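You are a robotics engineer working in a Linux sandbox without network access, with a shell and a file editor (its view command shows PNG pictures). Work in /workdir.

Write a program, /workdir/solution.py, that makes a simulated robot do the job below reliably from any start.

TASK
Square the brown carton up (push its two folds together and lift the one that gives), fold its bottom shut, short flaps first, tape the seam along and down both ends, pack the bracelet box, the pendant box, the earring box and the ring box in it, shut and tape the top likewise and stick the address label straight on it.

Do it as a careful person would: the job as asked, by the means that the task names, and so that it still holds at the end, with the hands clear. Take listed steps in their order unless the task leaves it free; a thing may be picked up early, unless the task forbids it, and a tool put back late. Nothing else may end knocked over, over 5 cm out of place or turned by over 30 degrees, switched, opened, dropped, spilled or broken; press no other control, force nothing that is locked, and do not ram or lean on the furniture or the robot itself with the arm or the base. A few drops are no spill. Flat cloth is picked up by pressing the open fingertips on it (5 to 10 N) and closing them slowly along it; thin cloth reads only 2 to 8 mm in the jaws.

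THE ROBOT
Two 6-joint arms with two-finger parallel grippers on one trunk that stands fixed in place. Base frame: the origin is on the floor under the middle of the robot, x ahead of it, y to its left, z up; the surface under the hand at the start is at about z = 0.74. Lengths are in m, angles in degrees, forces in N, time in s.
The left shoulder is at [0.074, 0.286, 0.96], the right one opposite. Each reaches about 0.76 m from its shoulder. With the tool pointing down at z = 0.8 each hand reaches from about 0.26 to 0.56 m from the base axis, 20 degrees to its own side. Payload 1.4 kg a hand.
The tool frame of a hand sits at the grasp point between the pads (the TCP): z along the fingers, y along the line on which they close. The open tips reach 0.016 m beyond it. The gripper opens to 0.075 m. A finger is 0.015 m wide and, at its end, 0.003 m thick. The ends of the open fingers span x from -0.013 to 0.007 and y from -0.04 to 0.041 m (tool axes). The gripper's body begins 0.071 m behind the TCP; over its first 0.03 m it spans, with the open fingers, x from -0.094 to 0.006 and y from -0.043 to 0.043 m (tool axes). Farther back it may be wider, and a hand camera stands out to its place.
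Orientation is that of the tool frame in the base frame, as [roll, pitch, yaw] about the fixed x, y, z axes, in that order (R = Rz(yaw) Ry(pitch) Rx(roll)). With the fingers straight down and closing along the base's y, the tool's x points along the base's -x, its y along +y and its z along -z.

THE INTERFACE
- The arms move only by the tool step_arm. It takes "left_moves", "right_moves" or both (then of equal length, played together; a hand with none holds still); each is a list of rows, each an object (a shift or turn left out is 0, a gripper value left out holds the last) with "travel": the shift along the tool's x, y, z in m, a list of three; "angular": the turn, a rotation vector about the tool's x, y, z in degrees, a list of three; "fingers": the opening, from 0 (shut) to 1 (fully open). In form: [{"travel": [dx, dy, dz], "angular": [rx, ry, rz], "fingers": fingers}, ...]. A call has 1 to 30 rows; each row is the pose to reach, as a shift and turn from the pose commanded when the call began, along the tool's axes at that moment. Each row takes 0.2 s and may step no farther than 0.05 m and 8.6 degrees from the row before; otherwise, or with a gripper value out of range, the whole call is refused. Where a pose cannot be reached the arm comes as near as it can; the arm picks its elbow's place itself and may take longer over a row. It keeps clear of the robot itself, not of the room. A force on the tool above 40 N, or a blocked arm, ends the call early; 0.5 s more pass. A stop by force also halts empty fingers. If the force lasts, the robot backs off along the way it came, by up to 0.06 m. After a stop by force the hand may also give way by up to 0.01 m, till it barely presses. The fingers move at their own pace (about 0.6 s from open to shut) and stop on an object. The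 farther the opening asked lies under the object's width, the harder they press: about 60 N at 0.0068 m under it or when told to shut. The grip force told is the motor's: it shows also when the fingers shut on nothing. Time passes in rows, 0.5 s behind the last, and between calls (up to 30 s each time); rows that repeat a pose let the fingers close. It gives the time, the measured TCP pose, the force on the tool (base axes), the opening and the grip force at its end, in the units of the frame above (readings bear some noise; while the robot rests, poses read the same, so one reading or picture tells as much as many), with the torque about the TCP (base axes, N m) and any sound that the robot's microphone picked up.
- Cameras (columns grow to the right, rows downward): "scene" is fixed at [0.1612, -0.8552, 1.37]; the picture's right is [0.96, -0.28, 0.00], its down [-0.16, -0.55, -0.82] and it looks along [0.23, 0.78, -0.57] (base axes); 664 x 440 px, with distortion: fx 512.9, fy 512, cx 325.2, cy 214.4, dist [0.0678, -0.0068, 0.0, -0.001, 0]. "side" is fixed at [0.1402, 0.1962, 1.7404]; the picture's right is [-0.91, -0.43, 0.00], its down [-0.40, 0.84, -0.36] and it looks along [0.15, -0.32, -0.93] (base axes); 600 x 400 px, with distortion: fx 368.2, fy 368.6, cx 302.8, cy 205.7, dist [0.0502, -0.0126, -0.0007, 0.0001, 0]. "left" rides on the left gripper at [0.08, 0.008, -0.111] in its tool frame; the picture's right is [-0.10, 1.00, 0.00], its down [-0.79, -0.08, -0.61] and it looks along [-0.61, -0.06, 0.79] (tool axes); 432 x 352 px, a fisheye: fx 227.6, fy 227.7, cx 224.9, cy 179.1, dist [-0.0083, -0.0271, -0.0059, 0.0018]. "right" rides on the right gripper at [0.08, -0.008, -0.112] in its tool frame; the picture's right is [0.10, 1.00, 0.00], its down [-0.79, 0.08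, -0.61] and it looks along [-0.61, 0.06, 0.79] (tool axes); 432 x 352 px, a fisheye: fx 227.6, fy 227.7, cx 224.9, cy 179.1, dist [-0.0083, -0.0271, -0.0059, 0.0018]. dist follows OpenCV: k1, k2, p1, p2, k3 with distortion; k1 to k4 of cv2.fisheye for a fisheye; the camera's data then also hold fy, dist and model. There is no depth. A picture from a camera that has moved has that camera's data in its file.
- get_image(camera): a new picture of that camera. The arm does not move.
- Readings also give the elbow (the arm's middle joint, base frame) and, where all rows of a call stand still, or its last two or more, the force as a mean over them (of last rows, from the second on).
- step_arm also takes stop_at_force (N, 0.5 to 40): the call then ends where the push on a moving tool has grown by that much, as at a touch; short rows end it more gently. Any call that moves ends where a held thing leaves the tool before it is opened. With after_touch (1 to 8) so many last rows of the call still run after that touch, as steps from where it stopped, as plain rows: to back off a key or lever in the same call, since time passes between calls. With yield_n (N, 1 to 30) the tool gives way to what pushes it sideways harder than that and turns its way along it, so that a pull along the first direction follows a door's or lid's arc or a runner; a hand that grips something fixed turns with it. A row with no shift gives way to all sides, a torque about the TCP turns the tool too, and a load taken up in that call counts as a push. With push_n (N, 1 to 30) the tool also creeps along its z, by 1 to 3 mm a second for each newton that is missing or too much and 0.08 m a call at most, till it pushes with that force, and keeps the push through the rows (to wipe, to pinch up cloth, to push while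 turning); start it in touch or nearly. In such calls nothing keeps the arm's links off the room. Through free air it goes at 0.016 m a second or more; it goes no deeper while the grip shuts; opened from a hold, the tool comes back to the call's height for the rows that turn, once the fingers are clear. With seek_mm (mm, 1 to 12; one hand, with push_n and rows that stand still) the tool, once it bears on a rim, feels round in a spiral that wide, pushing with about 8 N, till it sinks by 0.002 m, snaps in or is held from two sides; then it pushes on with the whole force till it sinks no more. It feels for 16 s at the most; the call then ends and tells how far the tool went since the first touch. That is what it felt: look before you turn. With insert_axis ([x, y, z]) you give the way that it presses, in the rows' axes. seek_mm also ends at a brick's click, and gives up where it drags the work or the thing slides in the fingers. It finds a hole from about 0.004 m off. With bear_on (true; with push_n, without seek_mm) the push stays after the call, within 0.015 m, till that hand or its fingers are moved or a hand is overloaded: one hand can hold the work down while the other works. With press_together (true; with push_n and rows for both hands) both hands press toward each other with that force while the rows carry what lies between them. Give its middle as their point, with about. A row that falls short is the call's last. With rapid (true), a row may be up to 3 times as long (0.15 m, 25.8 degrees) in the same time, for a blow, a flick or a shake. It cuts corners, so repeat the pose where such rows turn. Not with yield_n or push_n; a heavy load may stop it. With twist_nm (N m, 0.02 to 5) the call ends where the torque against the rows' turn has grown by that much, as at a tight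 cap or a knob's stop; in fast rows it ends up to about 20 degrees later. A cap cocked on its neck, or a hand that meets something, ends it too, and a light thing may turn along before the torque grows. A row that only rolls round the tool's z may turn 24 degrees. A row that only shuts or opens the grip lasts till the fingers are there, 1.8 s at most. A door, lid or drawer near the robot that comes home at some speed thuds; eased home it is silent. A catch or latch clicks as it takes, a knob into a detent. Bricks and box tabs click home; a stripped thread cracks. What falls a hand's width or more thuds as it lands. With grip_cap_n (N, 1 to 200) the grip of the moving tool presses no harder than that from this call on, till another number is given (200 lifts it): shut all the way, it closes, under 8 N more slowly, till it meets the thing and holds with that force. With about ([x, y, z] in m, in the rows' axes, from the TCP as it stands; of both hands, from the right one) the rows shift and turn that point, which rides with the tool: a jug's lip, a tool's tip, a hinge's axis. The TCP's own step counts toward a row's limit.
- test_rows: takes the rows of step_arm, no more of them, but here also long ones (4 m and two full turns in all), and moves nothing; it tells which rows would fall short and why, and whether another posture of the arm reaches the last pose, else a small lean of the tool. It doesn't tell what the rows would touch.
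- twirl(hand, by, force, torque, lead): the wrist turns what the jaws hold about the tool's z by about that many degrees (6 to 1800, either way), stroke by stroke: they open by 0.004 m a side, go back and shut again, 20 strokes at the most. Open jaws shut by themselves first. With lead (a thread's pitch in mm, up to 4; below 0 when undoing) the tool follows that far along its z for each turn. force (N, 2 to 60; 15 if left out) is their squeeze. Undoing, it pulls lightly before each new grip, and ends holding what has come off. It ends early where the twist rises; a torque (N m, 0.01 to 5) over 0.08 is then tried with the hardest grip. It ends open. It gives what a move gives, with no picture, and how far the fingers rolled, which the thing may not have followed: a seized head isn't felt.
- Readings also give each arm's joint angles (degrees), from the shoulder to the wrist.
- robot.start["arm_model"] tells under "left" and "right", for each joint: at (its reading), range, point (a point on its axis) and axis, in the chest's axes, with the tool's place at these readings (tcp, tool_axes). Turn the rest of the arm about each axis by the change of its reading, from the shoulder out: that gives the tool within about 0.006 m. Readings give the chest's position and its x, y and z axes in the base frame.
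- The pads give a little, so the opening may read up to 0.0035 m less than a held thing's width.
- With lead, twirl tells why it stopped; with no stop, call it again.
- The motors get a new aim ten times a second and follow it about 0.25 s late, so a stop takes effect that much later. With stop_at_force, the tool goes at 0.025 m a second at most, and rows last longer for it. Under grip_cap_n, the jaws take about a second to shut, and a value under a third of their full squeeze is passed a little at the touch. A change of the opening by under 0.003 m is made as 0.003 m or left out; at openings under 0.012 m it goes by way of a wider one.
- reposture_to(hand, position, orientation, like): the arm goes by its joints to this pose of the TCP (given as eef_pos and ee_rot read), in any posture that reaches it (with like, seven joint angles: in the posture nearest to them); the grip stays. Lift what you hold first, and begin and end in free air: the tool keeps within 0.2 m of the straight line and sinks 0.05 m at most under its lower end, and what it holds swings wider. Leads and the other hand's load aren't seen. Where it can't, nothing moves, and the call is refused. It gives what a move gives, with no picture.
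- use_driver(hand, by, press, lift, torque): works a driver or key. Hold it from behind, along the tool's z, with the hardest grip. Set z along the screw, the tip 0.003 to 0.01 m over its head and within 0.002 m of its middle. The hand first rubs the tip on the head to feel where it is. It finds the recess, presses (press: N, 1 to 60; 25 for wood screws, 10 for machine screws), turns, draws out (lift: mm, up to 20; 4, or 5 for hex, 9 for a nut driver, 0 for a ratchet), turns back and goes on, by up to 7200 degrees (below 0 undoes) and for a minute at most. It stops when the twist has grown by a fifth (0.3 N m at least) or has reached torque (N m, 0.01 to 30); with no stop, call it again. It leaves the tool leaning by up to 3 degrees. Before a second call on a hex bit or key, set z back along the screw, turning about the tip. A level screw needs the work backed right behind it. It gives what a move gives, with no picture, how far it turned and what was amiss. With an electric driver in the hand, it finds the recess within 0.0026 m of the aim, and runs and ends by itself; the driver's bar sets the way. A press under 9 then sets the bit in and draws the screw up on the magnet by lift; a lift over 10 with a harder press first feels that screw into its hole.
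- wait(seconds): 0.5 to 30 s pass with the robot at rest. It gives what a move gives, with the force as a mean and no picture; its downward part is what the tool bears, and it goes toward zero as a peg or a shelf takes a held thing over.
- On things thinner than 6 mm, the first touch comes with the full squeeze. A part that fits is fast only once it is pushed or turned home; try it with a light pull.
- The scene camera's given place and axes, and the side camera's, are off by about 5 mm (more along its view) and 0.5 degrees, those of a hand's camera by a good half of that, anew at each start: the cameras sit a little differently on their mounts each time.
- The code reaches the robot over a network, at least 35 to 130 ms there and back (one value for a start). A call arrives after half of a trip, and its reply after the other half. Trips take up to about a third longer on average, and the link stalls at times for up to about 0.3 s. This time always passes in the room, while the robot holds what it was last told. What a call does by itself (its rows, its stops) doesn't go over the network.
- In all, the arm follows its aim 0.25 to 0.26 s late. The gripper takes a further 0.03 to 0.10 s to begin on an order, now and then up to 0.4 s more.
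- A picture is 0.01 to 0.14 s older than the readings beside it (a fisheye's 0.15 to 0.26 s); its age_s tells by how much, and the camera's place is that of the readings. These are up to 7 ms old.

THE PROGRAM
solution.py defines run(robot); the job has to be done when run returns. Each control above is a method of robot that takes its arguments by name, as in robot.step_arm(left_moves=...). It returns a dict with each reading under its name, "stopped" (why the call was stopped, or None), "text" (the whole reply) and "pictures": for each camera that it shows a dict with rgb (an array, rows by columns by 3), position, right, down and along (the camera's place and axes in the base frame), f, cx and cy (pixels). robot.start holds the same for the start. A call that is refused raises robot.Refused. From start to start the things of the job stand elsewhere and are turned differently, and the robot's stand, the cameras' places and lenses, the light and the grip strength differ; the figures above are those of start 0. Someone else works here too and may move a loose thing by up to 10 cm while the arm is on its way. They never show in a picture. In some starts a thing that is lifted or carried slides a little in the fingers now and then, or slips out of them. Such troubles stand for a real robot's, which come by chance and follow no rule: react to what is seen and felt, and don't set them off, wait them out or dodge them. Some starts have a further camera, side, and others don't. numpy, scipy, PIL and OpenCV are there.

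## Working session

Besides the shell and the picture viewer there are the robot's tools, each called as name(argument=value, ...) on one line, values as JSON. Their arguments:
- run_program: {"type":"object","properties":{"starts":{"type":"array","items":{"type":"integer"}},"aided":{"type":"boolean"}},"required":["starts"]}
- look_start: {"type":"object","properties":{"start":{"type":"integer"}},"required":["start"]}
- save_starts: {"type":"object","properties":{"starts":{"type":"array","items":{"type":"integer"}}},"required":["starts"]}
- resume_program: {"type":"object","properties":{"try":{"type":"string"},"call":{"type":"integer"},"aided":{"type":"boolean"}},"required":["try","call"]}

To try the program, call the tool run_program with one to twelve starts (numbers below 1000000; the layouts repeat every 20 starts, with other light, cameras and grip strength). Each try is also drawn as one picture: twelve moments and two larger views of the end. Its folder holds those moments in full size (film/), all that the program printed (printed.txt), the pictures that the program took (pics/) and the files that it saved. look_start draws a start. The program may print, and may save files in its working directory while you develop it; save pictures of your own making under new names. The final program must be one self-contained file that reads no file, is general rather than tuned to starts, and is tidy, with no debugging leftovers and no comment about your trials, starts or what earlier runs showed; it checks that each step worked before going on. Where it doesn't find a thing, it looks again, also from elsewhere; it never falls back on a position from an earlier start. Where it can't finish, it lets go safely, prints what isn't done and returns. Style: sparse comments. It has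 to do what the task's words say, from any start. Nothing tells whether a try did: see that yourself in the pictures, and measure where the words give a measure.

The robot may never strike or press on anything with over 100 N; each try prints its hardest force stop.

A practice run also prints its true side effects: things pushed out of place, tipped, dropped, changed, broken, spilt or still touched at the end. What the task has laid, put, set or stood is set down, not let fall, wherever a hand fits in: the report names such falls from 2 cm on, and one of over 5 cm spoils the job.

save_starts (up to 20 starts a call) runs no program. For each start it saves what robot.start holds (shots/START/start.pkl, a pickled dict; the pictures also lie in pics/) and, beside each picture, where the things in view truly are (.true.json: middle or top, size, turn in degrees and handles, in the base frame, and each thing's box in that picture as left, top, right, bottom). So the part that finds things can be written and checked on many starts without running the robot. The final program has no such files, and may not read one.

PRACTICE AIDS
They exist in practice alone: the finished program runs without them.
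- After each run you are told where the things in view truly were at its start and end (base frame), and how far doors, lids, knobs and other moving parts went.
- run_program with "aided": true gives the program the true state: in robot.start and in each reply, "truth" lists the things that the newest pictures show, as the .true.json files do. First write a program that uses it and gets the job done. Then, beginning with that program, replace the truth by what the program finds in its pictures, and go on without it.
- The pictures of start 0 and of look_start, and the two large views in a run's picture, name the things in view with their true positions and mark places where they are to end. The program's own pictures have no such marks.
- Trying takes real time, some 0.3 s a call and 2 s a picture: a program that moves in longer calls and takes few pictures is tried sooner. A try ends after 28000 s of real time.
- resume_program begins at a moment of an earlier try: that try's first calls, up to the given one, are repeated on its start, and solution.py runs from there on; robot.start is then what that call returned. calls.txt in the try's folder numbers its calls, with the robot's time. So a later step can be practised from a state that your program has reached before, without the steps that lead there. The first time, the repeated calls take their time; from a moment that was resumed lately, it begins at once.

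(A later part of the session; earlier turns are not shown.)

```bash
cd /workdir && cat src/room.py src/carton.py src/turning.py src/dev.py src/x.py
```

```text
def skin(pieces, step=0.02):
    """Points along the edges of convex pieces."""
    pts = []
    for piece in pieces:
        for i, p in enumerate(piece):
            for j in (i ^ 1, i ^ 2, i ^ 4):
                if i < j:
                    pts += list(np.linspace(p, piece[j], 2 + int(np.linalg.norm(piece[j] - p) / step)))
    pts = np.array(pts)
    return pts[np.unique(np.round(pts / (0.5 * step)), axis=0, return_index=True)[1]]


def solid(T, *size):
    return inv(T), vec(*size) / 2


def around(T, pts):
    """The block in the axes of T that holds some points given in them."""
    return solid(T @ frame(p=(pts.min(0) + pts.max(0)) / 2), *np.ptp(pts, axis=0))


def gap_to(pts, solids):
    """Signed distance from points (any leading shape) to the nearest of some blocks."""
    gap = np.full(pts.shape[:-1], 1.0)
    for T, half in solids:
        d = np.abs(at(T, pts)) - half
        gap = np.minimum(gap, np.sqrt((np.maximum(d, 0) ** 2).sum(-1)) + np.minimum(d.max(-1), 0))
    return gap


def carried(T, pts):
    return pts @ np.swapaxes(T[..., :3, :3], -1, -2) + T[..., None, :3, 3]


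PLATFORM = solid(frame(p=(-0.04, 0, 0.43)), 0.43, 1.0, 0.89)
TABLETOP = solid(frame(p=(0.6, 0, TABLE - 0.05)), 1.0, 2.0, 0.1)
SKINS = {w: skin(hand_shape(w)) for w in (0.0, 0.03, 0.055, 0.075)}
PARK = vec(-20, 0, 100, 72, 90, 0)


def hand_skin(opening, behind=-1.0):
    pts = SKINS[min(SKINS, key=lambda w: abs(w - opening))]
    return pts[pts[:, 2] < -behind]


def arm_balls(links):
    """Centres of balls, 0.04 in radius, along the forearm and round the wrist."""
    forearm = [links[..., 2, :] + s * (links[..., 3, :] - links[..., 2, :]) for s in (0, 0.25, 0.5, 0.75)]
    return np.concatenate([np.stack(forearm, -2), links[..., 3:, :]], -2)


def other(hand):
    return HANDS[1 - HANDS.index(hand)]


class Room:
    """What is known to stand where, and ways for the arms between it."""

    def __init__(self, arms):
        self.arms, self.things = arms, {}
        self.held = {hand: np.zeros((0, 3)) for hand in HANDS}

    def solids(self, *skip):
        return [s for name, group in self.things.items() if name not in skip for s in group]

    def arm(self, hand, q=None, opening=None):
        """Blocks round an arm and what it holds."""
        T, links = self.arms.kin[hand].posed(self.arms.aim[hand] if q is None else q)
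        pieces = hand_shape(self.arms.width(hand) if opening is None else opening)
        blocks = [around(T, p) for p in pieces + [self.held[hand]] if len(p)]
        for i, j in ((0, 1), (2, 3), (3, 4), (4, 5)):
            link = links[j] - links[i]
            blocks.append(solid(tool((links[i] + links[j]) / 2, link, Y + 0.3 * X), 0.07, 0.07, np.linalg.norm(link) + 0.07))
        return blocks

    def gaps(self, hand, q, opening, solids, work=(), behind=0.02):
        """Room (m) at joint angles: to limits, robot, solids, and, but for the fingertips, to table and work."""
        kin = self.arms.kin[hand]
        T, links = kin.posed(q)
        motors = q - self.arms.offset[hand]
        slack = np.minimum(motors - kin.limits[:, 0], kin.limits[:, 1] - motors).min(-1)
        whole, rest = np.vstack([hand_skin(opening), self.held[hand]]), hand_skin(opening, behind)
        return np.min([slack / 250, gap_to(carried(T, whole), solids).min(-1),
                       gap_to(carried(kin.posed(motors)[0], hand_skin(opening)), [PLATFORM]).min(-1) + 0.005,
                       gap_to(carried(T, rest), [TABLETOP, *work]).min(-1),
                       gap_to(arm_balls(links), [TABLETOP, *solids, *work]).min(-1) - 0.04,
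                       gap_to(arm_balls(links), [PLATFORM]).min(-1) - 0.025], axis=0)

    def ease(self, hand, T, opening, solids, work=(), behind=0.02):
        """As gaps, for poses; those out of reach are not looked into."""
        q, slack = self.arms.solve(hand, T)
        gap = slack / 250
        gap[slack > 0] = np.minimum(gap[slack > 0], self.gaps(hand, q[slack > 0], opening, solids, work, behind))
        return gap

    def route(self, hand, goal, opening, margin=0.035):
        """Joint angles to pass on a short way to goal that keeps off everything."""
        arms, start = self.arms, self.arms.aim[hand]
        solids = self.solids() + self.arm(other(hand)) + [TABLETOP]
        ends = arms.kin[hand].posed(np.array([start, goal]))[0]
        moves = [(up * Z - back * T[:3, 2], T) for T in ends for up, back in ((0.05, 0), (0.12, 0), (0.2, 0), (0, 0.05), (0.06, 0.08))]
        near, slack = arms.solve(hand, np.array([shifted(T, d) for d, T in moves]))
        rng = np.random.default_rng(0)
        mix = rng.uniform(0, 1, (120, 1)) * (goal - start) + start + rng.normal(0, 1, (120, 6)) * (12, 14, 14, 20, 12, 12) - (0, 15, 0, 10, 0, 0)
        nodes = np.vstack([near[slack > 1], PARK, mix])
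        nodes = np.vstack([start, goal, nodes[self.gaps(hand, nodes, opening, solids) > 0.01][:45]])
        weight = vec(1.3, 1.3, 1, 0.7, 0.7, 0.4)
        cost = np.linalg.norm((nodes[:, None] - nodes) * weight, axis=-1) + 8
        tight = np.minimum(self.gaps(hand, nodes[:2], opening, solids), margin) - 0.003
        known = {}
        for _ in range(250):
            before = dijkstra(cost, indices=1, return_predecessors=True)[1]
            way = [0]
            for _ in nodes:
                if way[-1] != 1:
                    way.append(before[way[-1]])
            fresh = [(i, j) for i, j in zip(way, way[1:]) if (min(i, j), max(i, j)) not in known]
            if not fresh:
                break
            for i, j in fresh:
                q = np.linspace(nodes[i], nodes[j], 3 + int(cost[i, j] / 4))
                away = np.linalg.norm((q[:, None] - nodes[:2]) * weight, axis=-1)
                short = np.minimum(margin, (tight + away / 1500).min(1)) - self.gaps(hand, q, opening, solids)
                known[min(i, j), max(i, j)] = short.max()
                cost[i, j] = cost[j, i] = cost[i, j] + 20000 * max(short.max(), 0)
        worst = max(known.get((min(i, j), max(i, j)), 1.0) for i, j in zip(way, way[1:]))
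        print('   route', hand, len(way), len(known), round(worst, 3), np.round(tight, 3))
        if worst > margin - 0.005:
            raise Failed(f'the {hand} arm finds no free way')
        return list(nodes[way[1:]])

    def travel(self, hand, goal, fingers=None, rate=45.0):
        """Takes an arm through free air to a pose or to joint angles."""
        arms = self.arms
        q = goal if goal.ndim == 1 else arms.solve(hand, goal)[0]
        opening = max(arms.width(hand), fingers or 0)
        stop = arms.swing(rate, fingers, **{hand: self.route(hand, q, opening)})
        if stop:
            raise Failed(f'the {hand} arm was stopped on its way: {stop}')

    def park(self, *hands):
        for hand in hands or HANDS:
            if np.abs(self.arms.aim[hand] - PARK).max() > 3:
                self.travel(hand, PARK)
LONG, WIDE, FLAP, BOARD = 0.2, 0.14, 0.0715, 0.0035
WALLS = ('front', 'right', 'back', 'left')


def plates(skew=90.0, bottom=(0, 0, 0, 0), top=(0, 0, 0, 0)):
    """Pose and size of each wall and flap, seen from the front wall: x along it, y towards the top, z inwards."""
    out, corner = {}, vec(-LONG / 2, 0, BOARD)
    for i, name in enumerate(WALLS):
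        length, half = ((LONG, 0.048), (WIDE, 0.044))[i % 2]
        R = turn(Y, -(skew * (i % 2) + 180 * (i // 2)))
        wall = frame(R, corner + R @ vec(length / 2, 0, -BOARD / 2))
        corner = corner + R[:, 0] * length
        out[name + ' wall'] = wall, vec(length, 2 * half, BOARD)
        for end, side, folds in (('bottom', -1, bottom), ('top', 1, top)):
            hinge = frame(turn(X, side * folds[i]), (0, side * half, 0))
            out[f'{name} {end} flap'] = wall @ hinge @ frame(p=(0, side * FLAP / 2, 0)), vec(length - 0.005, FLAP, BOARD)
    return out
HALF = vec(0.1035, 0.1195, 0.0735)
SHUT = 0.04975


def resting(R, xy, ends, lift=0.0):
    """Pose of the carton's middle when it is turned by R and its lowest edge is lift above the table."""
    corners = block((-HALF[0], HALF[0]), ends, (-HALF[2], HALF[2])) @ R.T
    return frame(R, (*xy[:2], TABLE + lift - corners[:, 2].min()))


def rolled(U, degrees, edge):
    """U tipped away from the robot about an edge that runs along its x."""
    hinge = frame(p=(0, *edge))
    return U @ hinge @ frame(turn(X, -degrees)) @ inv(hinge)


def hull(U, ends):
    return [around(U, block((-HALF[0], HALF[0]), ends, (-HALF[2], HALF[2])))]


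def stand_up(room, U, depth, place):
    """Takes the carton, which lies open towards -y of U, by its upper flap and stands it at place (x, y, yaw)."""
    arms = room.arms
    ends, edge = (-HALF[1], depth), (depth, -HALF[2])
    first = rolled(U, 15, edge)
    last = resting(turn(Z, place[2]) @ turn(X, -90), place, ends)
    way = [first] + [resting(T[:3, :3], T[:2, 3], ends, 0.016) for T in (blend(first, last, s) for s in np.linspace(0.12, 1, 8))]
    parts = {n: solid(frame(p=(0, 0, -HALF[2])) @ T, *size) for n, (T, size) in plates().items()}
    held = [parts.pop('back bottom flap'), parts.pop('back wall')]
    grips = np.array([tool((a, -0.104, 0.0717), turn(Z, yaw) @ Y, side * turn(Z, yaw) @ X)
                      for a in np.arange(-0.06, 0.061, 0.015) for yaw in range(-60, 61, 10) for side in (1, -1)])
    free = np.minimum(gap_to(carried(grips, hand_skin(0.03)), parts.values()).min(-1),
                      gap_to(carried(grips, hand_skin(0.03, 0.049)), held).min(-1))
    grips, free = grips[free > 0.006], free[free > 0.006]
    poses = np.array([first] * 2 + way + [last, last]) @ grips[:, None]
    poses[:, :2, :3, 3] = (U @ grips)[:, None, :3, 3]
    poses[:, 0, :3, 3] += 0.06 * (U[:3, :3] @ -grips[:, :3, 2].T).T + 0.008 * Z
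    poses[:, -1, :3, 3] += 0.05 * Z - 0.02 * poses[:, -1, :3, 2]
    scores = {hand: np.minimum(room.ease(hand, poses, 0.03, room.solids('carton')).min(1), 2.5 * free) for hand in HANDS}
    hand = max(HANDS, key=lambda h: scores[h].max())
    path = list(poses[scores[hand].argmax()])
    print('stand_up', hand, round(scores[hand].max(), 3), grips[scores[hand].argmax()][:3, 2:].T)
    room.things['carton'] = hull(U, ends)
    room.travel(hand, path[0], 0.03)
    arms.go(**{hand: path[0]}, hold=1)
    arms.correct(hand)
    arms.go(**{hand: path[1]}, speed=0.1); st(arms, 'in'); snap(arms, 'side'); carton_truth(arms)
    arms.go(**{hand: path[2]}, speed=0.06)
    arms.grip(hand, 0); st(arms, 'grip'); carton_truth(arms)
    arms.go(**{hand: path[3:-2]}, speed=0.12, spin=25, hold=1); st(arms, 'up'); carton_truth(arms)
    arms.go(**{hand: path[-2]}, speed=0.03, hold=1); st(arms, 'down'); carton_truth(arms)
    arms.grip(hand, 0.03)
    arms.go(**{hand: path[-1]}, speed=0.1)
    room.things['carton'] = hull(last, ends)
    room.park(hand)


def tube(S):
    return S @ frame(turn(X, -90), (0, 0, -0.048))


def squeeze_plan(room, hand, way, ends):
    """Poses in which the open hand, astride a near corner, bears with one pad on an end wall; with the room left."""
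    side = 1 if hand == 'right' else -1
    turns = [turn(X, -pitch) @ turn(Y, -side * inward) for pitch in range(-30, 41, 5) for inward in (30, 37, 45)]
    grips = np.array([tool(vec(side * HALF[0], -0.003, -0.048) - R @ vec(side * 0.0375, 0, 0.016), R @ Z, flip * R @ Y)
                      for R in turns for flip in (1, -1)])
    grips = grips[gap_to(carried(grips, hand_skin(0.075, 0.02)), hull(np.eye(4), ends)).min(-1) > 0.008]
    clear = frame(p=(side * 0.02, 0, -0.012))
    poses = np.array([way[0] @ clear, *way, way[-1] @ clear]) @ grips[:, None]
    scores = room.ease(hand, poses, 0.075, room.solids('carton')).min(1)
    print('   squeeze', hand, len(grips), round(scores.max(), 3), np.round(grips[scores.argmax()][:3, 2], 2), np.round(grips[scores.argmax()][:3, 0], 2))
    return scores.max(), list(poses[scores.argmax()])


def lifted(U, goal, ends, lift):
    steps = 3 + int(apart(U, goal)[1] / 15)
    return [U] + [resting(T[:3, :3], T[:2, 3], ends, lift) for T in (blend(U, goal, s) for s in np.linspace(0, 1, steps))] + [goal]


def carry(room, U, goal, ends, lift=0.0, force=14.0):
    """Takes the carton between both hands and sets it down at goal."""
    arms, way = room.arms, lifted(U, goal, ends, lift)
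    paths = {hand: squeeze_plan(room, hand, way, ends)[1] for hand in HANDS}
    squeeze = lambda U, force: dict(left=force * U[:3, 0], right=-force * U[:3, 0])
    room.things['carton'] = hull(U, ends)
    for hand in HANDS:
        room.travel(hand, paths[hand][0], 0.075)
    arms.go(**{h: p[0] for h, p in paths.items()}, hold=1)
    arms.settle(*HANDS)
    arms.go(**{h: p[1] for h, p in paths.items()}, speed=0.04, hold=1); st(arms, 'touch'); carton_truth(arms)
    for i, T in enumerate(way):
        arms.go(**{h: p[i + 1] for h, p in paths.items()}, speed=0.06, spin=20, hold=i in (0, len(way) - 1), push=squeeze(T, force)); carton_truth(arms)
    arms.go(**{h: p[-2] for h, p in paths.items()}, hold=1, push=squeeze(goal, 0))
    arms.go(**{h: p[-1] for h, p in paths.items()}, speed=0.05, hold=1); st(arms, 'off'); carton_truth(arms)
    room.things['carton'] = hull(goal, ends)


def drag_plan(room, hand, spots):
    """Poses in which a shut fingertip comes down on the first of some spots and passes the others; with the room left."""
    bearing = np.degrees(np.arctan2(*(spots[0] - room.arms.kin[hand].points[0])[1::-1]))
    turns = [turn(Z, bearing + aside) @ turn(Y, -lean) @ turn(Z, roll)
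             for aside in (-40, -20, 0, 20, 40) for lean in (10, 20, 30, 40) for roll in (-60, -30, 0, 30, 60)]
    spots = [spots[0] + 0.04 * Z, *spots, spots[-1] + 0.04 * Z]
    poses = np.array([[fingertip(np.eye(4), p, R @ -Z, R @ -X) for p in spots] for R in turns])
    return poses


def drag(room, T, goal, spots, force=4.0):
    """Slides the thing at T over the table to goal with two fingertips pressed on spots of it."""
    arms, paths, beside = room.arms, {}, []
    for hand, spot in zip(HANDS, spots):
        poses = drag_plan(room, hand, [at(blend(T, goal, s), spot) for s in np.linspace(0, 1, 5)])
        middle = at(T, np.mean(spots, 0)); out = unit(at(T, spot) - middle)
        gaps = np.minimum(room.ease(hand, poses, 0.0, room.solids('carton') + beside, room.things['carton'], 0.03).min(1),
                          ((carried(poses[:, 1], hand_skin(0.0)) - middle) @ out).min(-1))
        paths[hand] = list(poses[gaps.argmax()]); print('drag', hand, gaps.max(), paths[hand][1][:3, 2])
        beside = [s for P in paths[hand][1:-1:2] for s in room.arm(hand, arms.solve(hand, P)[0], 0.0)]
    for hand in HANDS:
        room.travel(hand, paths[hand][0], 0.0)
    arms.go(**{h: shifted(p[1], 0.015 * Z) for h, p in paths.items()}, speed=0.06, hold=1)
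    arms.settle(*HANDS)
    arms.go(**{h: p[1] for h, p in paths.items()}, speed=0.04, hold=1)
    arms.go(**{h: p[1] for h, p in paths.items()}, hold=2, push=dict.fromkeys(HANDS, -force * Z)); st(arms, 'on'); carton_truth(arms)
    for i in range(2, 6):
        arms.go(**{h: p[i] for h, p in paths.items()}, speed=0.04); st(arms, 'drag'); carton_truth(arms)
    arms.go(**{h: p[5] for h, p in paths.items()}, hold=1, push=dict.fromkeys(HANDS, 0 * Z))
    arms.go(**{h: p[6] for h, p in paths.items()}, speed=0.08); carton_truth(arms)

import pickle as _pk
np.set_printoptions(precision=4, suppress=True, linewidth=200)
CAM = {'right': frame(np.array([[0.10, 1.0, 0.0], [-0.79, 0.08, -0.61], [-0.61, 0.06, 0.79]]).T, (0.08, -0.008, -0.112)),
       'left': frame(np.array([[-0.10, 1.0, 0.0], [-0.79, -0.08, -0.61], [-0.61, -0.06, 0.79]]).T, (0.08, 0.008, -0.111))}
for _h in CAM: CAM[_h][:3, :3] = Rot.from_matrix(CAM[_h][:3, :3]).as_matrix()


def truth(A):
    return {t['name'].replace('brown carton ', ''): t for t in A.reply.get('truth', [])}


def st(A, tag='', hands=HANDS):
    s = f"[{A.reply['time']:.1f}] {tag} stop={A.reply['stopped']}"
    for h in hands:
        d = A.pose(h)[:3, 3] - A.told(h)[:3, 3]
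        s += f" | {h[0]} p{np.round(A.pose(h)[:3,3],3)} lag{np.round(d*1000).astype(int)} {apart(A.pose(h),A.told(h))[1]:.1f}d F{np.round(A.force(h)).astype(int)} w{A.width(h)*1000:.1f}"
    for k in A.reply:
        if 'sound' in k or 'hear' in k or 'micro' in k: s += f" {k}:{A.reply[k]}"
    print(s)


def look_pose(hand, target, dist, direction, up):
    """tool pose whose camera looks at target along direction"""
    a = unit(direction); d = unit(-np.asarray(up, float) + a * np.dot(up, a))
    return frame(np.column_stack([np.cross(d, a), d, a]), np.asarray(target) - a * dist) @ inv(CAM[hand])


def watchdog(seconds):
    import faulthandler
    faulthandler.dump_traceback_later(seconds, exit=True)


class Counted:
    def __init__(self, robot, calls=0):
        self._r, self.calls, self.start, self.Refused = robot, calls, robot.start, robot.Refused
    def __getattr__(self, name):
        f = getattr(self._r, name)
        def g(**kw):
            self.calls += 1
            r = f(**kw)
            if name != 'get_image':
                odd = [l for l in r['text'].split('\n') if not l.startswith(('time', 'left_', 'right_', 'chest', 'left joints', 'right joints', 'truth', 'stops so far')) and l.strip()]
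                if odd: print('   TEXT', self.calls, ' / '.join(odd)[:400])
            return r
        return g


def checkpoint(A, name, **extra):
    A.wait(0.5)
    d = {k: v for k, v in A.__dict__.items() if k not in ('robot', 'kin')}
    d['kin'] = {h: k.__dict__ for h, k in A.kin.items()}
    _pk.dump((d, extra, A.robot.calls), open(f'ck_{name}.pkl', 'wb'))
    print('CHECKPOINT', name, 'call', A.robot.calls)


def restore(robot, run, name):
    import glob
    d, extra, calls = _pk.load(open(glob.glob(f'/workdir/runs/{run}*/ck_{name}.pkl')[0], 'rb'))
    A = Arms.__new__(Arms); A.__dict__.update(d); A.robot = Counted(robot, calls)
    A.kin = {}
    A.__dict__.setdefault('push', {h: np.zeros(6) for h in HANDS})
    A.__dict__.setdefault('trim', {h: np.zeros(6) for h in HANDS})
    A.__dict__.setdefault('load', dict.fromkeys(HANDS, (0.0, Z)))
    A.__dict__.setdefault('drag', {h: DRAG.copy() for h in HANDS})
    s0 = _pk.load(open('/workdir/shots/0/start.pkl', 'rb'))
    for h, k in d['kin'].items():
        A.kin[h] = Kinematics(s0['arm_model'][h], vec(0, 0, 0.96))
        if 'neck' in k: A.kin[h].__dict__.update(k)
    return A, extra


def angles(A):
    T = truth(A)
    s = ' '.join(f"{''.join(w[0] if w != 'back' else 'k' for w in n.split())}={t['now']:.0f}" for n, t in sorted(T.items()) if 'now' in t)
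    c = T.get('brown carton')
    print('   ', s, '' if c is None else (c['centre'], c['yaw'], c['tilt']))


_LOG = open('log.txt', 'a', buffering=1) if '/runs/' in __import__('os').getcwd() else None
def print(*a, **k):
    __import__('builtins').print(*a, **k, file=_LOG)


def flat_truth(A):
    T=truth(A); c=vec(*T['inside']['top']); yaw=T['inside']['yaw']
    c=c+turn(Z,yaw)@Y*0.042
    return on_table(c[0],c[1],yaw)


def tip(F, p, z, x):
    T = F @ tool(p, z, x)
    return shifted(T, -0.016 * T[:3, 2])


def snap(A, *cams):
    for c in cams or ('scene', 'side'):
        A.look(c)




def gun_truth(A):
    t = truth(A).get('red tape gun')
    print('    gun', None if t is None else {k: v for k, v in t.items() if k not in ('name', 'box')})


def carton_truth(A, show=True):
    T = truth(A)
    skew = T['right wall']['now'] if 'right wall' in T else T['left wall']['now'] if 'left wall' in T else 180 - T['back wall']['now']
    f = {e: [T.get(f'{w} {e} flap', {}).get('now', np.nan) for w in WALLS] for e in ('bottom', 'top')}
    M = plates(skew, np.nan_to_num(f['bottom']), np.nan_to_num(f['top'])); M['brown carton'] = M['front wall']
    names = [n for n in M if n in T]
    a = np.array([M[n][0][:3, 3] for n in names]); b = np.array([T[n]['centre'] for n in names])
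    R = Rot.align_vectors(b - b.mean(0), a - a.mean(0))[0].as_matrix()
    F = frame(R, b.mean(0) - R @ a.mean(0)); err = np.abs(at(F, a) - b).max()
    F = getattr(A, 'M', np.eye(4)) @ F
    if show: print(f"    carton c{np.round(at(F,(0,0,0.0735)),3)} rpy{np.round(Rot.from_matrix(F[:3,:3]).as_euler('xyz',degrees=True),1)} skew {skew:.0f} bot{f['bottom']} top{f['top']} n{len(names)} err{err*1000:.1f}")
    return F, skew


def centre_truth(A, show=True):
    F, t = carton_truth(A, show)
    return F @ frame(p=(0.07 * np.cos(np.radians(t)), 0, 0.0035 + 0.07 * np.sin(np.radians(t))))


def stand_truth(A, height):
    K = centre_truth(A); yaw = wrap(yaw_of(K) + 90, 180) - 90
    return frame(turn(Z, yaw), (*K[:2, 3], TABLE + height))


def shut_hull(S,h,up=0.0): return [solid(S@frame(p=(0,0,(up-h)/2)),0.207,0.147,h+up)]


def true_box(A, name):
    t = truth(A).get(name + ' box')
    if t is None: return None
    return getattr(A, 'M', np.eye(4)) @ frame(turn(Z, t['yaw'] + (90 if t['size'][1] > t['size'][0] else 0)), t['centre'])


def box_truth(A, foot):
    out = []
    try: K = inv(foot) @ centre_truth(A, False); out.append(f"carton {np.round(K[:2,3]*1000)} {wrap(yaw_of(K),180):.0f}")
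    except Exception: pass
    for n in BOXES:
        B = true_box(A, n)
        if B is not None and np.abs((inv(foot) @ B)[:2, 3]).max() < 0.11:
            B = inv(foot) @ B; out.append(f"{n} {np.round(B[:3,3]*1000)} y{wrap(yaw_of(B),180):.0f} t{truth(A)[n+' box']['tilt']}")
    print('    ', *out)
def run(robot):
    watchdog(1500)
    A,e=restore(robot,'060_start17','turned'); room=Room(A); H=0.1675
    def see(up):
        snap(A,'side'); S=stand_truth(A,H); room.things['carton']=shut_hull(S,H,up); return S
    def find(name):
        snap(A,'side'); B=true_box(A,name); room.things[name]=[solid(B,*BOXES[name])]; return B
    S=see(0)
    for n in BOXES: find(n)
    t=truth(A)['address label']; L=A.M@frame(turn(Z,t['yaw']+90),t['centre'])
    room.things['feeder']=[solid(L@frame(p=(0.02,0,-0.0375)),0.142,0.12,0.075)]
    room.things['gun']=[around(A.M@frame(turn(Z,21),(0.509,-0.485,0.769)),GUN)]
    ends=(-SHUT,0.1195)
    goal=resting(turn(Z,-90)@turn(X,-180),(0.43,-0.14),ends)
    carry(room,tube(S),goal,ends,0.015); room.park(); snap(A,'side','scene'); K=centre_truth(A); checkpoint(A,'lying')
    assert K[2,3]<0.83
    U=frame(turn(Z,wrap(yaw_of(K)+90,180)-90),K[:3,3])
    stand_up(room,U,SHUT,(0.36,-0.15,-65)); H=0.0995; S=see(0.072); checkpoint(A,'open')
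    for n in BOXES:
        S=see(0.072)
        pack(room,frame(S[:3,:3],(*S[:2,3],TABLE)),n,find); room.park()
    S=see(0.072); checkpoint(A,'packed')
```

```bash
cd /workdir && cat src/folding.py src/taping.py src/packing.py; cat t.py; cat mk.sh log.sh
```

```text
FINE = skin(hand_shape(0.003), 0.008)


def sprung(angle):
    return 0.68 * (angle - 16.5)


def hinge(S, k, angle=0.0):
    """Frame of flap k (near, right, far, left) of the mouth S: x along its crease, z along the flap."""
    R = turn(Z, 90 * k)
    return S @ frame(R @ turn(X, -angle), R @ (vec(0, -0.10175, -0.004) if k % 2 else vec(0, -0.07175, 0)))


def flap(S, k, angle=0.0):
    return solid(hinge(S, k, angle) @ frame(p=(0, 0, FLAP / 2)), (LONG, WIDE)[k % 2] - 0.005, BOARD, FLAP)


def wall(S, k):
    return solid(hinge(S, k) @ frame(p=(0, 0, -0.08)), (LONG, WIDE)[k % 2], BOARD, 0.16)


def fingertip(S, p, z, x):
    T = S @ tool(p, z, x)
    return shifted(T, -0.016 * T[:3, 2])


def bend_plan(room, S, k, folds, most):
    """The best hand and poses to take flap k by its edge and turn it inwards; with the room that they leave."""
    reach = (LONG, WIDE)[k % 2] / 2 - 0.016
    grips = np.array([tool((s, 0, FLAP - 0.014), turn(Y, lean) @ -Z, side * turn(Y, lean) @ X)
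                      for s in np.linspace(-reach, reach, 9) for lean in range(-90, 91, 10) for side in (1, -1)
                      if (abs(lean) <= 50 if k % 2 else abs(lean) >= 50 and s * np.sign(lean) == reach)])
    angles = np.linspace(0, most, 5)
    poses = np.array([hinge(S, k, a) for a in np.r_[0, angles, sprung(most), sprung(most)]]) @ grips[:, None]
    poses[:, 0, :3, 3] += 0.05 * Z
    poses[:, -1, :3, 3] += 0.04 * hinge(S, k, sprung(most))[:3, 2] + 0.015 * Z - 0.03 * poses[:, -1, :3, 2]
    shut = carried(poses, FINE)
    beside = [flap(S, j, folds[j]) for j in range(4) if (j - k) % 2] + [wall(S, j) for j in range(4)]
    free = np.min([gap_to(shut[:, :5], beside).min((-1, -2)), gap_to(shut, [flap(S, (k + 2) % 4, folds[k - 2])]).min((-1, -2)) - 0.008,
                   gap_to(carried(hinge(S, k) @ grips, hand_skin(0.03, 0.049)), [flap(S, k)]).min(-1)], axis=0)
    poses, free = poses[free > 0], free[free > 0]
    if not len(free):
        return -1.0, None, None
    scores = {hand: np.minimum(room.ease(hand, poses, 0.03, room.solids('carton')).min(1), 1.5 * free) for hand in HANDS}
    hand = max(HANDS, key=lambda h: scores[h].max())
    return scores[hand].max(), hand, list(poses[scores[hand].argmax()])


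def bend(room, S, k, folds, most=52):
    arms = room.arms
    gap, hand, path = bend_plan(room, S, k, folds, most); print('bend', k, hand, gap)
    room.travel(hand, path[0], 0.03)
    arms.go(**{hand: path[0]}, hold=1)
    arms.settle(hand)
    arms.go(**{hand: path[1]}, speed=0.1); st(arms, 'in', [hand])
    arms.grip(hand, 0); st(arms, 'grip', [hand]); carton_truth(arms)
    for T in path[2:6]:
        arms.go(**{hand: T}, speed=0.05, spin=20, hold=1, push={hand: -6 * Z}); st(arms, 'bend', [hand]); carton_truth(arms)
        if apart(arms.pose(hand), T)[0] > 0.03:
            break
    arms.go(**{hand: path[6]}, speed=0.05, spin=20, push={hand: 0 * Z}); carton_truth(arms)
    arms.grip(hand, 0.03)
    arms.go(**{hand: path[7]}, speed=0.1); snap(arms, 'side'); carton_truth(arms)


def push_plan(room, S, hand, k, start, most):
    """Poses in which two fingertips, coming down outside a short flap, push it over; with the room that they leave."""
    angles = np.r_[start - 15, np.linspace(start, most, 8)]
    styles = [(first, last, aside) for first in (5, 15, 25, 35) for last in (38, 44) for aside in (-16, -8, 0, 8, 16)]
    paths = []
    for first, last, aside in styles:
        path = []
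        for angle in angles:
            lean = np.interp(angle, (20, 80, 110, 150), (first, last, last, 24))
            R = hinge(S, k)[:3, :3] @ turn(Y, np.interp(angle, (20, 80), (aside, 0))) @ turn(X, lean)
            T, H = tool((0, 0, 0), R @ -Z, R @ -Y), hinge(S, k, angle)
            tips, touch = at(T, [(-0.006, 0, 0.016), (0.007, 0, 0.016)]), np.interp(angle, (25, 90), (0.056, 0.045))
            path.append(shifted(T, at(H, (0, -BOARD / 2, touch)) - tips[(tips @ H[:3, 1]).argmax()]))
        paths.append([shifted(path[0], 0.05 * Z)] + path)
    gaps = room.ease(hand, np.array(paths), 0.04, room.solids('carton') + [flap(S, 0), flap(S, 2)]).min(1)
    best = np.argmax(np.minimum(gaps, 0.012) + [first / 20000 - abs(aside) / 3000 for first, _, aside in styles])
    return gaps[best], paths[best]


def fold_pair(room, S, start, most=162, dwell=15):
    """Pushes both short flaps far in at once, so that the carton stays between the hands and the flaps stay down."""
    arms = room.arms
    plans = {hand: push_plan(room, S, hand, k, start, most) for hand, k in zip(HANDS, (3, 1))}; print('pair', [round(p[0], 3) for p in plans.values()])
    paths = {hand: path for hand, (_, path) in plans.items()}
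    for hand in HANDS:
        room.travel(hand, paths[hand][0], 0.04)
    arms.go(**{h: p[:2] for h, p in paths.items()}, speed=0.1, hold=1); st(arms, 'beside'); carton_truth(arms)
    arms.correct(*HANDS)
    for k in range(3, 10):
        arms.go(**{h: p[k] for h, p in paths.items()}, speed=0.04, hold=1)
    arms.wait(dwell); st(arms, 'pushed'); carton_truth(arms)
    arms.go(**{h: p[8] for h, p in paths.items()}, speed=0.05)
    arms.go(**{h: [p[7], p[6], p[5], shifted(p[5], 0.05 * Z)] for h, p in paths.items()}, speed=0.08); carton_truth(arms)


def slide_plan(room, S, folds, goal):
    """The best hand and poses to take a long flap by its edge and slide the carton to goal; with the room that they leave."""
    best = -1.0, None, None
    grips = np.array([tool((s, 0, FLAP - 0.014), turn(Y, lean) @ -Z, side * turn(Y, lean) @ X)
                      for s in np.linspace(-0.08, 0.08, 5) for lean in range(-70, 71, 10) for side in (1, -1)])
    for k in (0, 2):
        card = [flap(S, j, folds[j]) for j in range(4) if j != k] + [wall(S, j) for j in range(4)]
        held = hinge(S, k, folds[k]) @ grips
        free = np.minimum(gap_to(carried(held, hand_skin(0.03, 0.049)), [flap(S, k, folds[k])]).min(-1),
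                          gap_to(carried(held, hand_skin(0.03)), card).min(-1))
        poses = np.array([hinge(blend(S, goal, s), k, folds[k]) @ frame(p=Z * 0.05 * (i in (0, 6)))
                          for i, s in enumerate((0, 0, 0.25, 0.5, 0.75, 1, 1))]) @ grips[free > 0.003, None]
        poses[:, (0, -1), :3, 3] += 0.025 * Z - 0.02 * poses[:, (0, -1), :3, 2]
        for hand in HANDS if len(poses) else ():
            scores = np.minimum(room.ease(hand, poses, 0.03, room.solids('carton')).min(1), 2 * free[free > 0.003])
            best = max(best, (scores.max(), hand, list(poses[scores.argmax()])), key=lambda b: b[0])
    return best


def slide(room, S, folds, goal):
    arms = room.arms
    gap, hand, path = slide_plan(room, S, folds, goal); print('slide', hand, gap)
    room.travel(hand, path[0], 0.03)
    arms.go(**{hand: path[0]}, hold=1)
    arms.settle(hand)
    arms.go(**{hand: path[1]}, speed=0.1)
    arms.grip(hand, 0); st(arms, 'grip', [hand]); carton_truth(arms)
    arms.go(**{hand: path[2:-1]}, speed=0.06, spin=20, hold=1); st(arms, 'slid', [hand]); carton_truth(arms)
    arms.grip(hand, 0.03)
    arms.go(**{hand: path[-1]}, speed=0.1); carton_truth(arms)
    room.things['carton'] = [(T @ S @ inv(goal), half) for T, half in room.things['carton']]
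ROLLER = vec(0.141, -0.05, 0)
G = tool((-0.05, -0.018, -0.002), turn(Y, -18) @ -Z, X)
GUN = np.vstack([skin([block((-0.153, -0.033), (-0.027, -0.009), (-0.015, 0.015))]),
                 skin([block((0.128, 0.154), (-0.063, -0.02), (-0.029, 0.029))]),
                 [(0.033 + 0.055 * np.cos(t), 0.0075 + 0.055 * np.sin(t), z) for t in np.radians(np.arange(0, 360, 20)) for z in (-0.029, 0, 0.029)]])


def gun_pose(c, s, p, gam):
    g = np.radians(gam)
    x, y = s * np.cos(g) + Z * np.sin(g), s * np.sin(g) - Z * np.cos(g)
    R = np.column_stack([x, y, np.cross(x, y)])
    return frame(R, c + s * p[0] + Z * p[1] - R @ ROLLER)


def roller_pose(S, x, z, gam):
    return gun_pose(S[:3, 3], -S[:3, 0], (-x, z), gam) @ G


def pressing(T, force):
    """The wrench at the TCP that gives a force at the roller."""
    return np.r_[force, np.cross(at(T @ inv(G), ROLLER) - T[:3, 3], force)]


def straddle(S, x, z, lean):
    return fingertip(S, (x, 0, z), turn(Y, -lean) @ -Z, -X)


def hold_plan(room, S):
    """Poses in which the shut left hand comes to press on the far flap, clear of the gun's way; with the room left."""
    turns = [turn(Z, bearing) @ turn(Y, -lean) @ turn(Z, roll)
             for bearing in range(-90, -44, 15) for lean in (50, 60, 70, 80) for roll in range(-180, 180, 30)]
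    poses = np.array([[fingertip(S, (x, 0.056, z), R @ -Z, R @ -X) for z in (0.03, 0.007)] for R in turns for x in (0, 0.025)])
    guns = [roller_pose(S, *p) for p in ((0.06, 0.014, -85), (0, 0.014, -102), (-0.05, 0.014, -118), (-0.116, 0, -135), (-0.116, -0.055, -115))]
    right = [s for T in guns for s in room.arm('right', room.arms.solve('right', T)[0], 0.022)]
    gaps = room.ease('left', poses, 0.0, room.solids('carton') + right, room.things['carton'], 0.03).min(1)
    return gaps.max(), list(poses[gaps.argmax()])


class Stroke:
    """Guides the gun's roller in short steps round the mouth S, making up for what it lags."""

    def __init__(self, arms, S):
        self.arms, self.S, self.lead, self.aside = arms, S, np.zeros(3), 0.004

    def roller(self):
        return at(inv(self.S) @ self.arms.pose('right') @ inv(G), ROLLER)

    def step(self, x, z, tilt, force, free, speed=0.03, hold=0):
        """Force (along, up) is pressed with; free tells in which of the two the roller is steered."""
        T = shifted(roller_pose(self.S, x, z, tilt), self.S[:3, :3] @ (self.lead + self.aside * Y))
        push = pressing(T, self.S[:3, :3] @ vec(force[0], 0, force[1]))
        self.arms.go(right=T, speed=speed, spin=20, hold=hold, push=dict(right=push))
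        miss = vec(x, self.aside, z) - self.roller()
        self.lead = np.clip(self.lead + 0.45 * miss * (free[0], 1, free[1]), -0.025, 0.025)
        K = inv(self.S) @ centre_truth(self.arms, False); print('  ', round(x, 3), round(z, 3), round(tilt), 'miss', np.round(miss * 1000), 'lead', np.round(self.lead * 1000), 'carton', np.round(K[:3, 3] * 1000), np.round(rotvec(K[:3, :3] @ turn(X, 90))))
        return self.arms.reply['text']


def shut_long_flaps(room, S):
    """Brings the left fingers down astride both half-bent flaps and presses them shut."""
    arms = room.arms
    room.travel('left', straddle(S, -0.035, 0.095, 35), 0.075)
    arms.go(left=straddle(S, -0.035, 0.08, 35), hold=1)
    arms.settle('left')
    for z, opening, force in ((0.04, 0.075, 0), (0.025, 0.05, 5), (0.002, 0.03, 10), (0.002, 0.03, 20)):
        arms.go(left=straddle(S, -0.035, z, 35), speed=0.05, hold=1, fingers=opening, push=dict(left=-Z * force)); st(arms, 'press', ['left']); carton_truth(arms)


def tape_start(room, S):
    arms, stroke = room.arms, Stroke(room.arms, S)
    stroke.step(0.135, -0.055, -65, (0, 0), (0, 0), 0.06, 2)
    arms.settle('right')
    stroke.lead[:] = 0
    stroke.step(0.116, -0.055, -65, (-8, 0), (0, 0), hold=3)
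    for z in (-0.045, -0.035, -0.025, -0.015, -0.007):
        stroke.step(0.116, z, -65, (-8, 0), (0, 0.6))
    for x, z, tilt in ((0.116, -0.005, -65), (0.118, 0.017, -68), (0.1, 0.019, -72), (0.088, 0.015, -75)):
        stroke.step(x, z, tilt, (0, 0), (z > 0, z > 0))
    stroke.lead[2] = 0
    for x, force in ((0.087, 5), (0.085, 12), (0.078, 12), (0.069, 12), (0.06, 12)):
        stroke.step(x, 0.013, -85 + 300 * (x - 0.06), (0, -force), (1, 0), 0.02, 1)
    return stroke


def tape_end(room, stroke):
    for x in np.arange(0.05, -0.091, -0.01):
        stroke.step(x, 0.013, np.interp(x, (-0.09, 0.06), (-132, -85)), (0, -12), (1, 0))
    for x, z in ((-0.091, 0.013), (-0.105, 0.017), (-0.121, 0.011), (-0.121, -0.004), (-0.118, -0.014)):
        stroke.step(x, z, -135, (0, 0), (1, x < -0.1))
    stroke.lead[0] = 0
    stroke.step(-0.116, -0.015, -136, (4, 0), (0, 1), 0.02, 1)
    for z in (-0.016, -0.024, -0.032, -0.04, -0.048, -0.056):
        stroke.step(-0.116, z, -137, (8, 0), (0, 1), 0.02, 1)
    for tilt in (-128, -120, -113):
        stroke.step(-0.118, -0.056, tilt, (8, 0), (0, 1), 0.02)
    stroke.step(-0.12, -0.064, -113, (8, 0), (0, 1), 0.02)
    for x, z in ((-0.12, -0.064), (-0.135, -0.064), (-0.15, -0.064), (-0.17, -0.05), (-0.19, -0.02)):
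        stroke.step(x, z, -115, (0, 0), (0, 1))
BOXES = {'pendant': vec(0.08, 0.056, 0.03), 'earring': vec(0.066, 0.052, 0.028),
         'bracelet': vec(0.12, 0.042, 0.026), 'ring': vec(0.05, 0.05, 0.038)}
SLOTS = {'pendant': (-0.047, 0.01), 'earring': (0.05, 0.01), 'bracelet': (-0.032, -0.02), 'ring': (0.062, -0.017)}
FLOOR, RIM = 0.0075, 0.1715


def cuboid(size):
    return block(*np.outer(size, (-0.5, 0.5)))


def box_grip(name, yaw, tilt, shift, lean=0):
    """Tool pose, seen from a box, with the jaws across its upper half."""
    R = turn(X, lean) @ turn(Y, -tilt)
    return fingertip(frame(turn(Z, yaw)), (shift, 0, BOXES[name][2] / 2 - 0.016), R @ -Z, R @ X)


def box_turns(name):
    return range(0, 360, 90 if BOXES[name][0] == BOXES[name][1] else 180)


def table_poses(poses):
    """From poses at a box on the table: those well above it, just above it and at it."""
    poses = np.repeat(poses[..., None, :, :], 3, -3)
    poses[..., 0, :3, 3] += 0.05 * Z - 0.02 * poses[..., 0, :3, 2]
    poses[..., 1, :3, 3] += 0.03 * Z
    return poses


def in_carton(poses, opening):
    """Room between the hand and the open carton, for poses seen from the middle of its foot."""
    pts = carried(poses, skin(hand_shape(opening), 0.008))
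    aside, over = (vec(LONG, WIDE) / 2 - np.abs(pts[..., :2])).min(-1), pts[..., 2] - RIM
    return np.where(over > 0, np.hypot(np.maximum(aside, 0), over), aside).min(-1)


def pack_plan(room, foot, name):
    """How to hold a box (tilt and shift) and the right hand's pose that sets it down in the carton."""
    size, (x, y) = BOXES[name], SLOTS[name]
    ways = [(tilt, shift, lean) for tilt in (17, 21, 25, 29) for lean in (4, 8, 12, 16)
            for shift in (-0.012, -0.006, 0, 0.006, 0.012, 0.02, 0.028) if abs(shift) < size[0] / 2 - 0.015]
    poses = []
    for tilt, shift, lean in ways:
        R = turn(X, np.sign(y) * lean) @ turn(Z, 90 - 90 * np.sign(x))
        low = FLOOR + 0.038 - 0.85 * size[2] - (cuboid(size) @ R.T)[:, 2].min() - 0.004
        poses.append(frame(R, (x, y, low)) @ box_grip(name, 0, tilt, shift))
    poses = np.array(poses)
    reach = room.arms.solve('right', foot @ frame(p=0.03 * Z) @ poses)[1]
    gaps = np.minimum(in_carton(poses, size[1] + 0.006), reach / 300)
    best = np.argmax(gaps - [abs(shift) / 12 + lean / 8000 for _, shift, lean in ways])
    print('pack_plan', name, ways[best], round(gaps[best], 4), round(reach[best]))
    return ways[best][:2], poses[best]


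def shove_poses(name):
    """A shut fingertip comes down beside a box in the carton and pushes it to the far wall."""
    x, y = SLOTS[name]
    width, poses = BOXES[name][1], []
    for across, lean in ((y - width / 2 - 0.016, -12), (WIDE / 2 - width - 0.005, 8)):
        R = turn(X, lean) @ turn(Z, 90 - 90 * np.sign(x)) @ turn(Y, -26)
        poses.append(fingertip(np.eye(4), (0.05 * np.sign(x), across, 0.025), R @ -Z, R @ X))
    return poses


def free_cells(room):
    return np.array([(x, y) for x in np.arange(0.3, 0.6, 0.03) for y in np.arange(-0.3, 0.28, 0.03)])


def reachable(room, hand, poses, name):
    """Room for a hand at table poses (any leading shape) round the named box."""
    return room.ease(hand, table_poses(poses), 0.075, room.solids(name), behind=0.0).min(-1)


def relay_plan(room, name, B, places, worth):
    """The hand, grip and place (of some with their worth) that suit best to move a box over the table."""
    size, best = BOXES[name], (-1.0,)
    holds = [(yaw, tilt, shift) for yaw in box_turns(name) for tilt in range(-50, 51, 10)
             for shift in np.unique(np.clip((-0.025, 0, 0.025), 0.028 - size[0] / 2, size[0] / 2 - 0.028) if size[0] > 0.07 else [0])]
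    for hand in HANDS:
        for lean in (0, -12, 12, -24, 24):
            gaps = np.minimum(reachable(room, hand, B @ np.array([box_grip(name, *h, lean) for h in holds]), name), 0.014)
            gaps -= [abs(tilt) / 10000 + abs(shift) / 10 + abs(lean) / 4000 for _, tilt, shift in holds]
            for i in np.argsort(-gaps)[:6]:
                if gaps[i] > best[0] and gaps[i] > -0.008:
                    scores = np.minimum(reachable(room, hand, places @ box_grip(name, *holds[i]), name) + worth, gaps[i]) + worth / 4
                    j = scores.argmax()
                    if scores[j] > best[0]:
                        best = scores[j], hand, B @ box_grip(name, *holds[i], lean), box_grip(name, *holds[i]), places[j]
    return best


def take(room, hand, name, pose, grip):
    arms = room.arms
    above, near, pose = table_poses(pose)
    room.travel(hand, above, 0.075)
    arms.go(**{hand: near}, speed=0.08, hold=1)
    arms.settle(hand)
    arms.go(**{hand: pose}, speed=0.05, hold=1); st(arms, 'at', [hand])
    arms.grip(hand, 0, grip_cap_n=30); st(arms, 'grip', [hand])
    room.things.pop(name)
    room.held[hand] = at(inv(grip), skin([cuboid(BOXES[name])]))
    arms.go(**{hand: above}, speed=0.08, hold=1); st(arms, 'lifted', [hand])


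def put(room, hand, name, B, grip):
    arms = room.arms
    above, near, pose = table_poses(B @ grip)
    room.travel(hand, above)
    arms.go(**{hand: shifted(pose, 0.015 * Z)}, speed=0.08, hold=1)
    arms.settle(hand)
    arms.go(**{hand: pose}, speed=0.04, hold=1); st(arms, 'put', [hand])
    arms.grip(hand, 0.075)
    room.held[hand] = np.zeros((0, 3))
    arms.go(**{hand: [near, above]}, speed=0.1)
    room.things[name] = [solid(B, *BOXES[name])]


def stow(room, foot, name, pose):
    arms, width = room.arms, BOXES[name][1]
    up = lambda T, height: foot @ shifted(T, height * Z)
    middle = tool(pose[:3, 3] * (1, 0, 1), pose[:3, 2] * (1, 0, 1), pose[:3, 0] * (1, 0, 1))
    room.travel('right', up(middle, 0.17))
    arms.settle('right')
    for T in (up(middle, 0.09), up(pose, 0.03)):
        arms.go(right=T, speed=0.07, hold=1); st(arms, 'down', ['right'])
        arms.correct('right')
    arms.go(right=up(pose, 0), speed=0.04, hold=1); st(arms, 'in', ['right']); snap(arms, 'right', 'side'); box_truth(arms, foot)
    arms.grip('right', width + 0.008)
    room.held['right'] = np.zeros((0, 3))
    arms.go(right=up(pose, 0.03), speed=0.06, hold=1); box_truth(arms, foot)
    if SLOTS[name][1] > 0:
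        pose, end = shove_poses(name); print('shove', in_carton(np.array([pose, end]), 0.0))
        arms.grip('right', 0)
        arms.go(right=up(pose, 0.03), speed=0.05, hold=1)
        arms.settle('right')
        arms.go(right=[up(pose, 0), up(end, 0)], speed=0.04, spin=20, hold=1); st(arms, 'shoved', ['right']); box_truth(arms, foot)
        pose = blend(pose, end, 0.6)
        arms.go(right=up(pose, 0), speed=0.05, spin=20)
    arms.go(right=[up(pose, 0.03), up(middle, 0.09), up(middle, 0.17)], speed=0.1, hold=1); snap(arms, 'right', 'side'); box_truth(arms, foot)


def pack(room, foot, name, find):
    hold, pose = pack_plan(room, foot, name)
    grips = np.array([box_grip(name, yaw, *hold) for yaw in box_turns(name)])
    for _ in range(3):
        B = find(name)
        gaps = reachable(room, 'right', B @ grips, name); print(name, 'direct', gaps)
        if gaps.max() > 0.006:
            take(room, 'right', name, B @ grips[gaps.argmax()], grips[gaps.argmax()])
            return stow(room, foot, name, pose)
        places = np.array([frame(turn(Z, yaw), (*p, B[2, 3])) for p in free_cells(room) for yaw in range(0, 180, 15)])
        places = places[gap_to(carried(places, skin([cuboid(BOXES[name])])), room.solids(name)).min(-1) > 0.025]
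        worth = np.minimum(reachable(room, 'right', places[:, None] @ grips, name).max(-1), 0.03) - 0.03
        places, worth = places[worth > -0.022], worth[worth > -0.022]
        places = np.concatenate([places @ frame(turn(Z, yaw)) for yaw in (0, 180)])
        plan = relay_plan(room, name, B, places, np.tile(worth, 2) / 4); print('relay', len(places), plan[:2], plan[-1][:3, 3], yaw_of(plan[-1]))
        score, hand, pick, grip, place = plan
        room.park(other(hand))
        take(room, hand, name, pick, grip)
        put(room, hand, name, place, grip)
        room.park(hand)
exec(open('lib.py').read())
for p in ('turning','folding','taping','packing'): exec(open(f'src/{p}.py').read())
class R0: start=start(0); Refused=Exception
A,e=restore(R0,'060_start17','turned'); room=Room(A); print=P
ends=(-SHUT,0.1195)
for x0,y0,yaw0,x1,y1,yaw1 in ((.39,-.153,-77,.43,-.14,-90),(.39,-.14,-90,.43,-.14,-90),(.42,-.1,-90,.45,-.1,-90),(.42,-.05,-90,.45,-.05,-90),(.36,-.1,-90,.40,-.1,-90),(.4,-.15,-60,.43,-.15,-75),(.4,-.15,-40,.43,-.15,-80)):
    U=tube(frame(turn(Z,yaw0),(x0,y0,TABLE+.1675))); way=lifted(U,resting(turn(Z,yaw1)@turn(X,-180),(x1,y1),ends),ends,0.015); P(x0,y0,yaw0)
    for h in HANDS: squeeze_plan(room,h,way,ends)
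B=frame(turn(Z,44),(0.666,-0.05,0.753))
for yaw in (0,180):
  for lean in (-24,-12,0,12,24): P(yaw,lean,np.round(reachable(room,'right',B@np.array([box_grip('bracelet',yaw,t,s,lean) for t in (-60,-50,-40,40,50,60) for s in (-0.03,0.03)]),'bracelet'),3))
#!/bin/bash
# mk.sh part... : concatenates src parts into solution.py
cd /workdir; : > solution.py
for p in "$@"; do cat src/$p.py >> solution.py; echo >> solution.py; done
python3 -m py_compile solution.py
#!/bin/bash
/workdir/rep.sh | grep -v "${1:-^zzz}" | sed 's/stop=None//; s/\.0*\([] ,]\)/\1/g; s/  */ /g; s/\[ /[/g; s/nan/-/g' | cut -c1-${2:-170}
```

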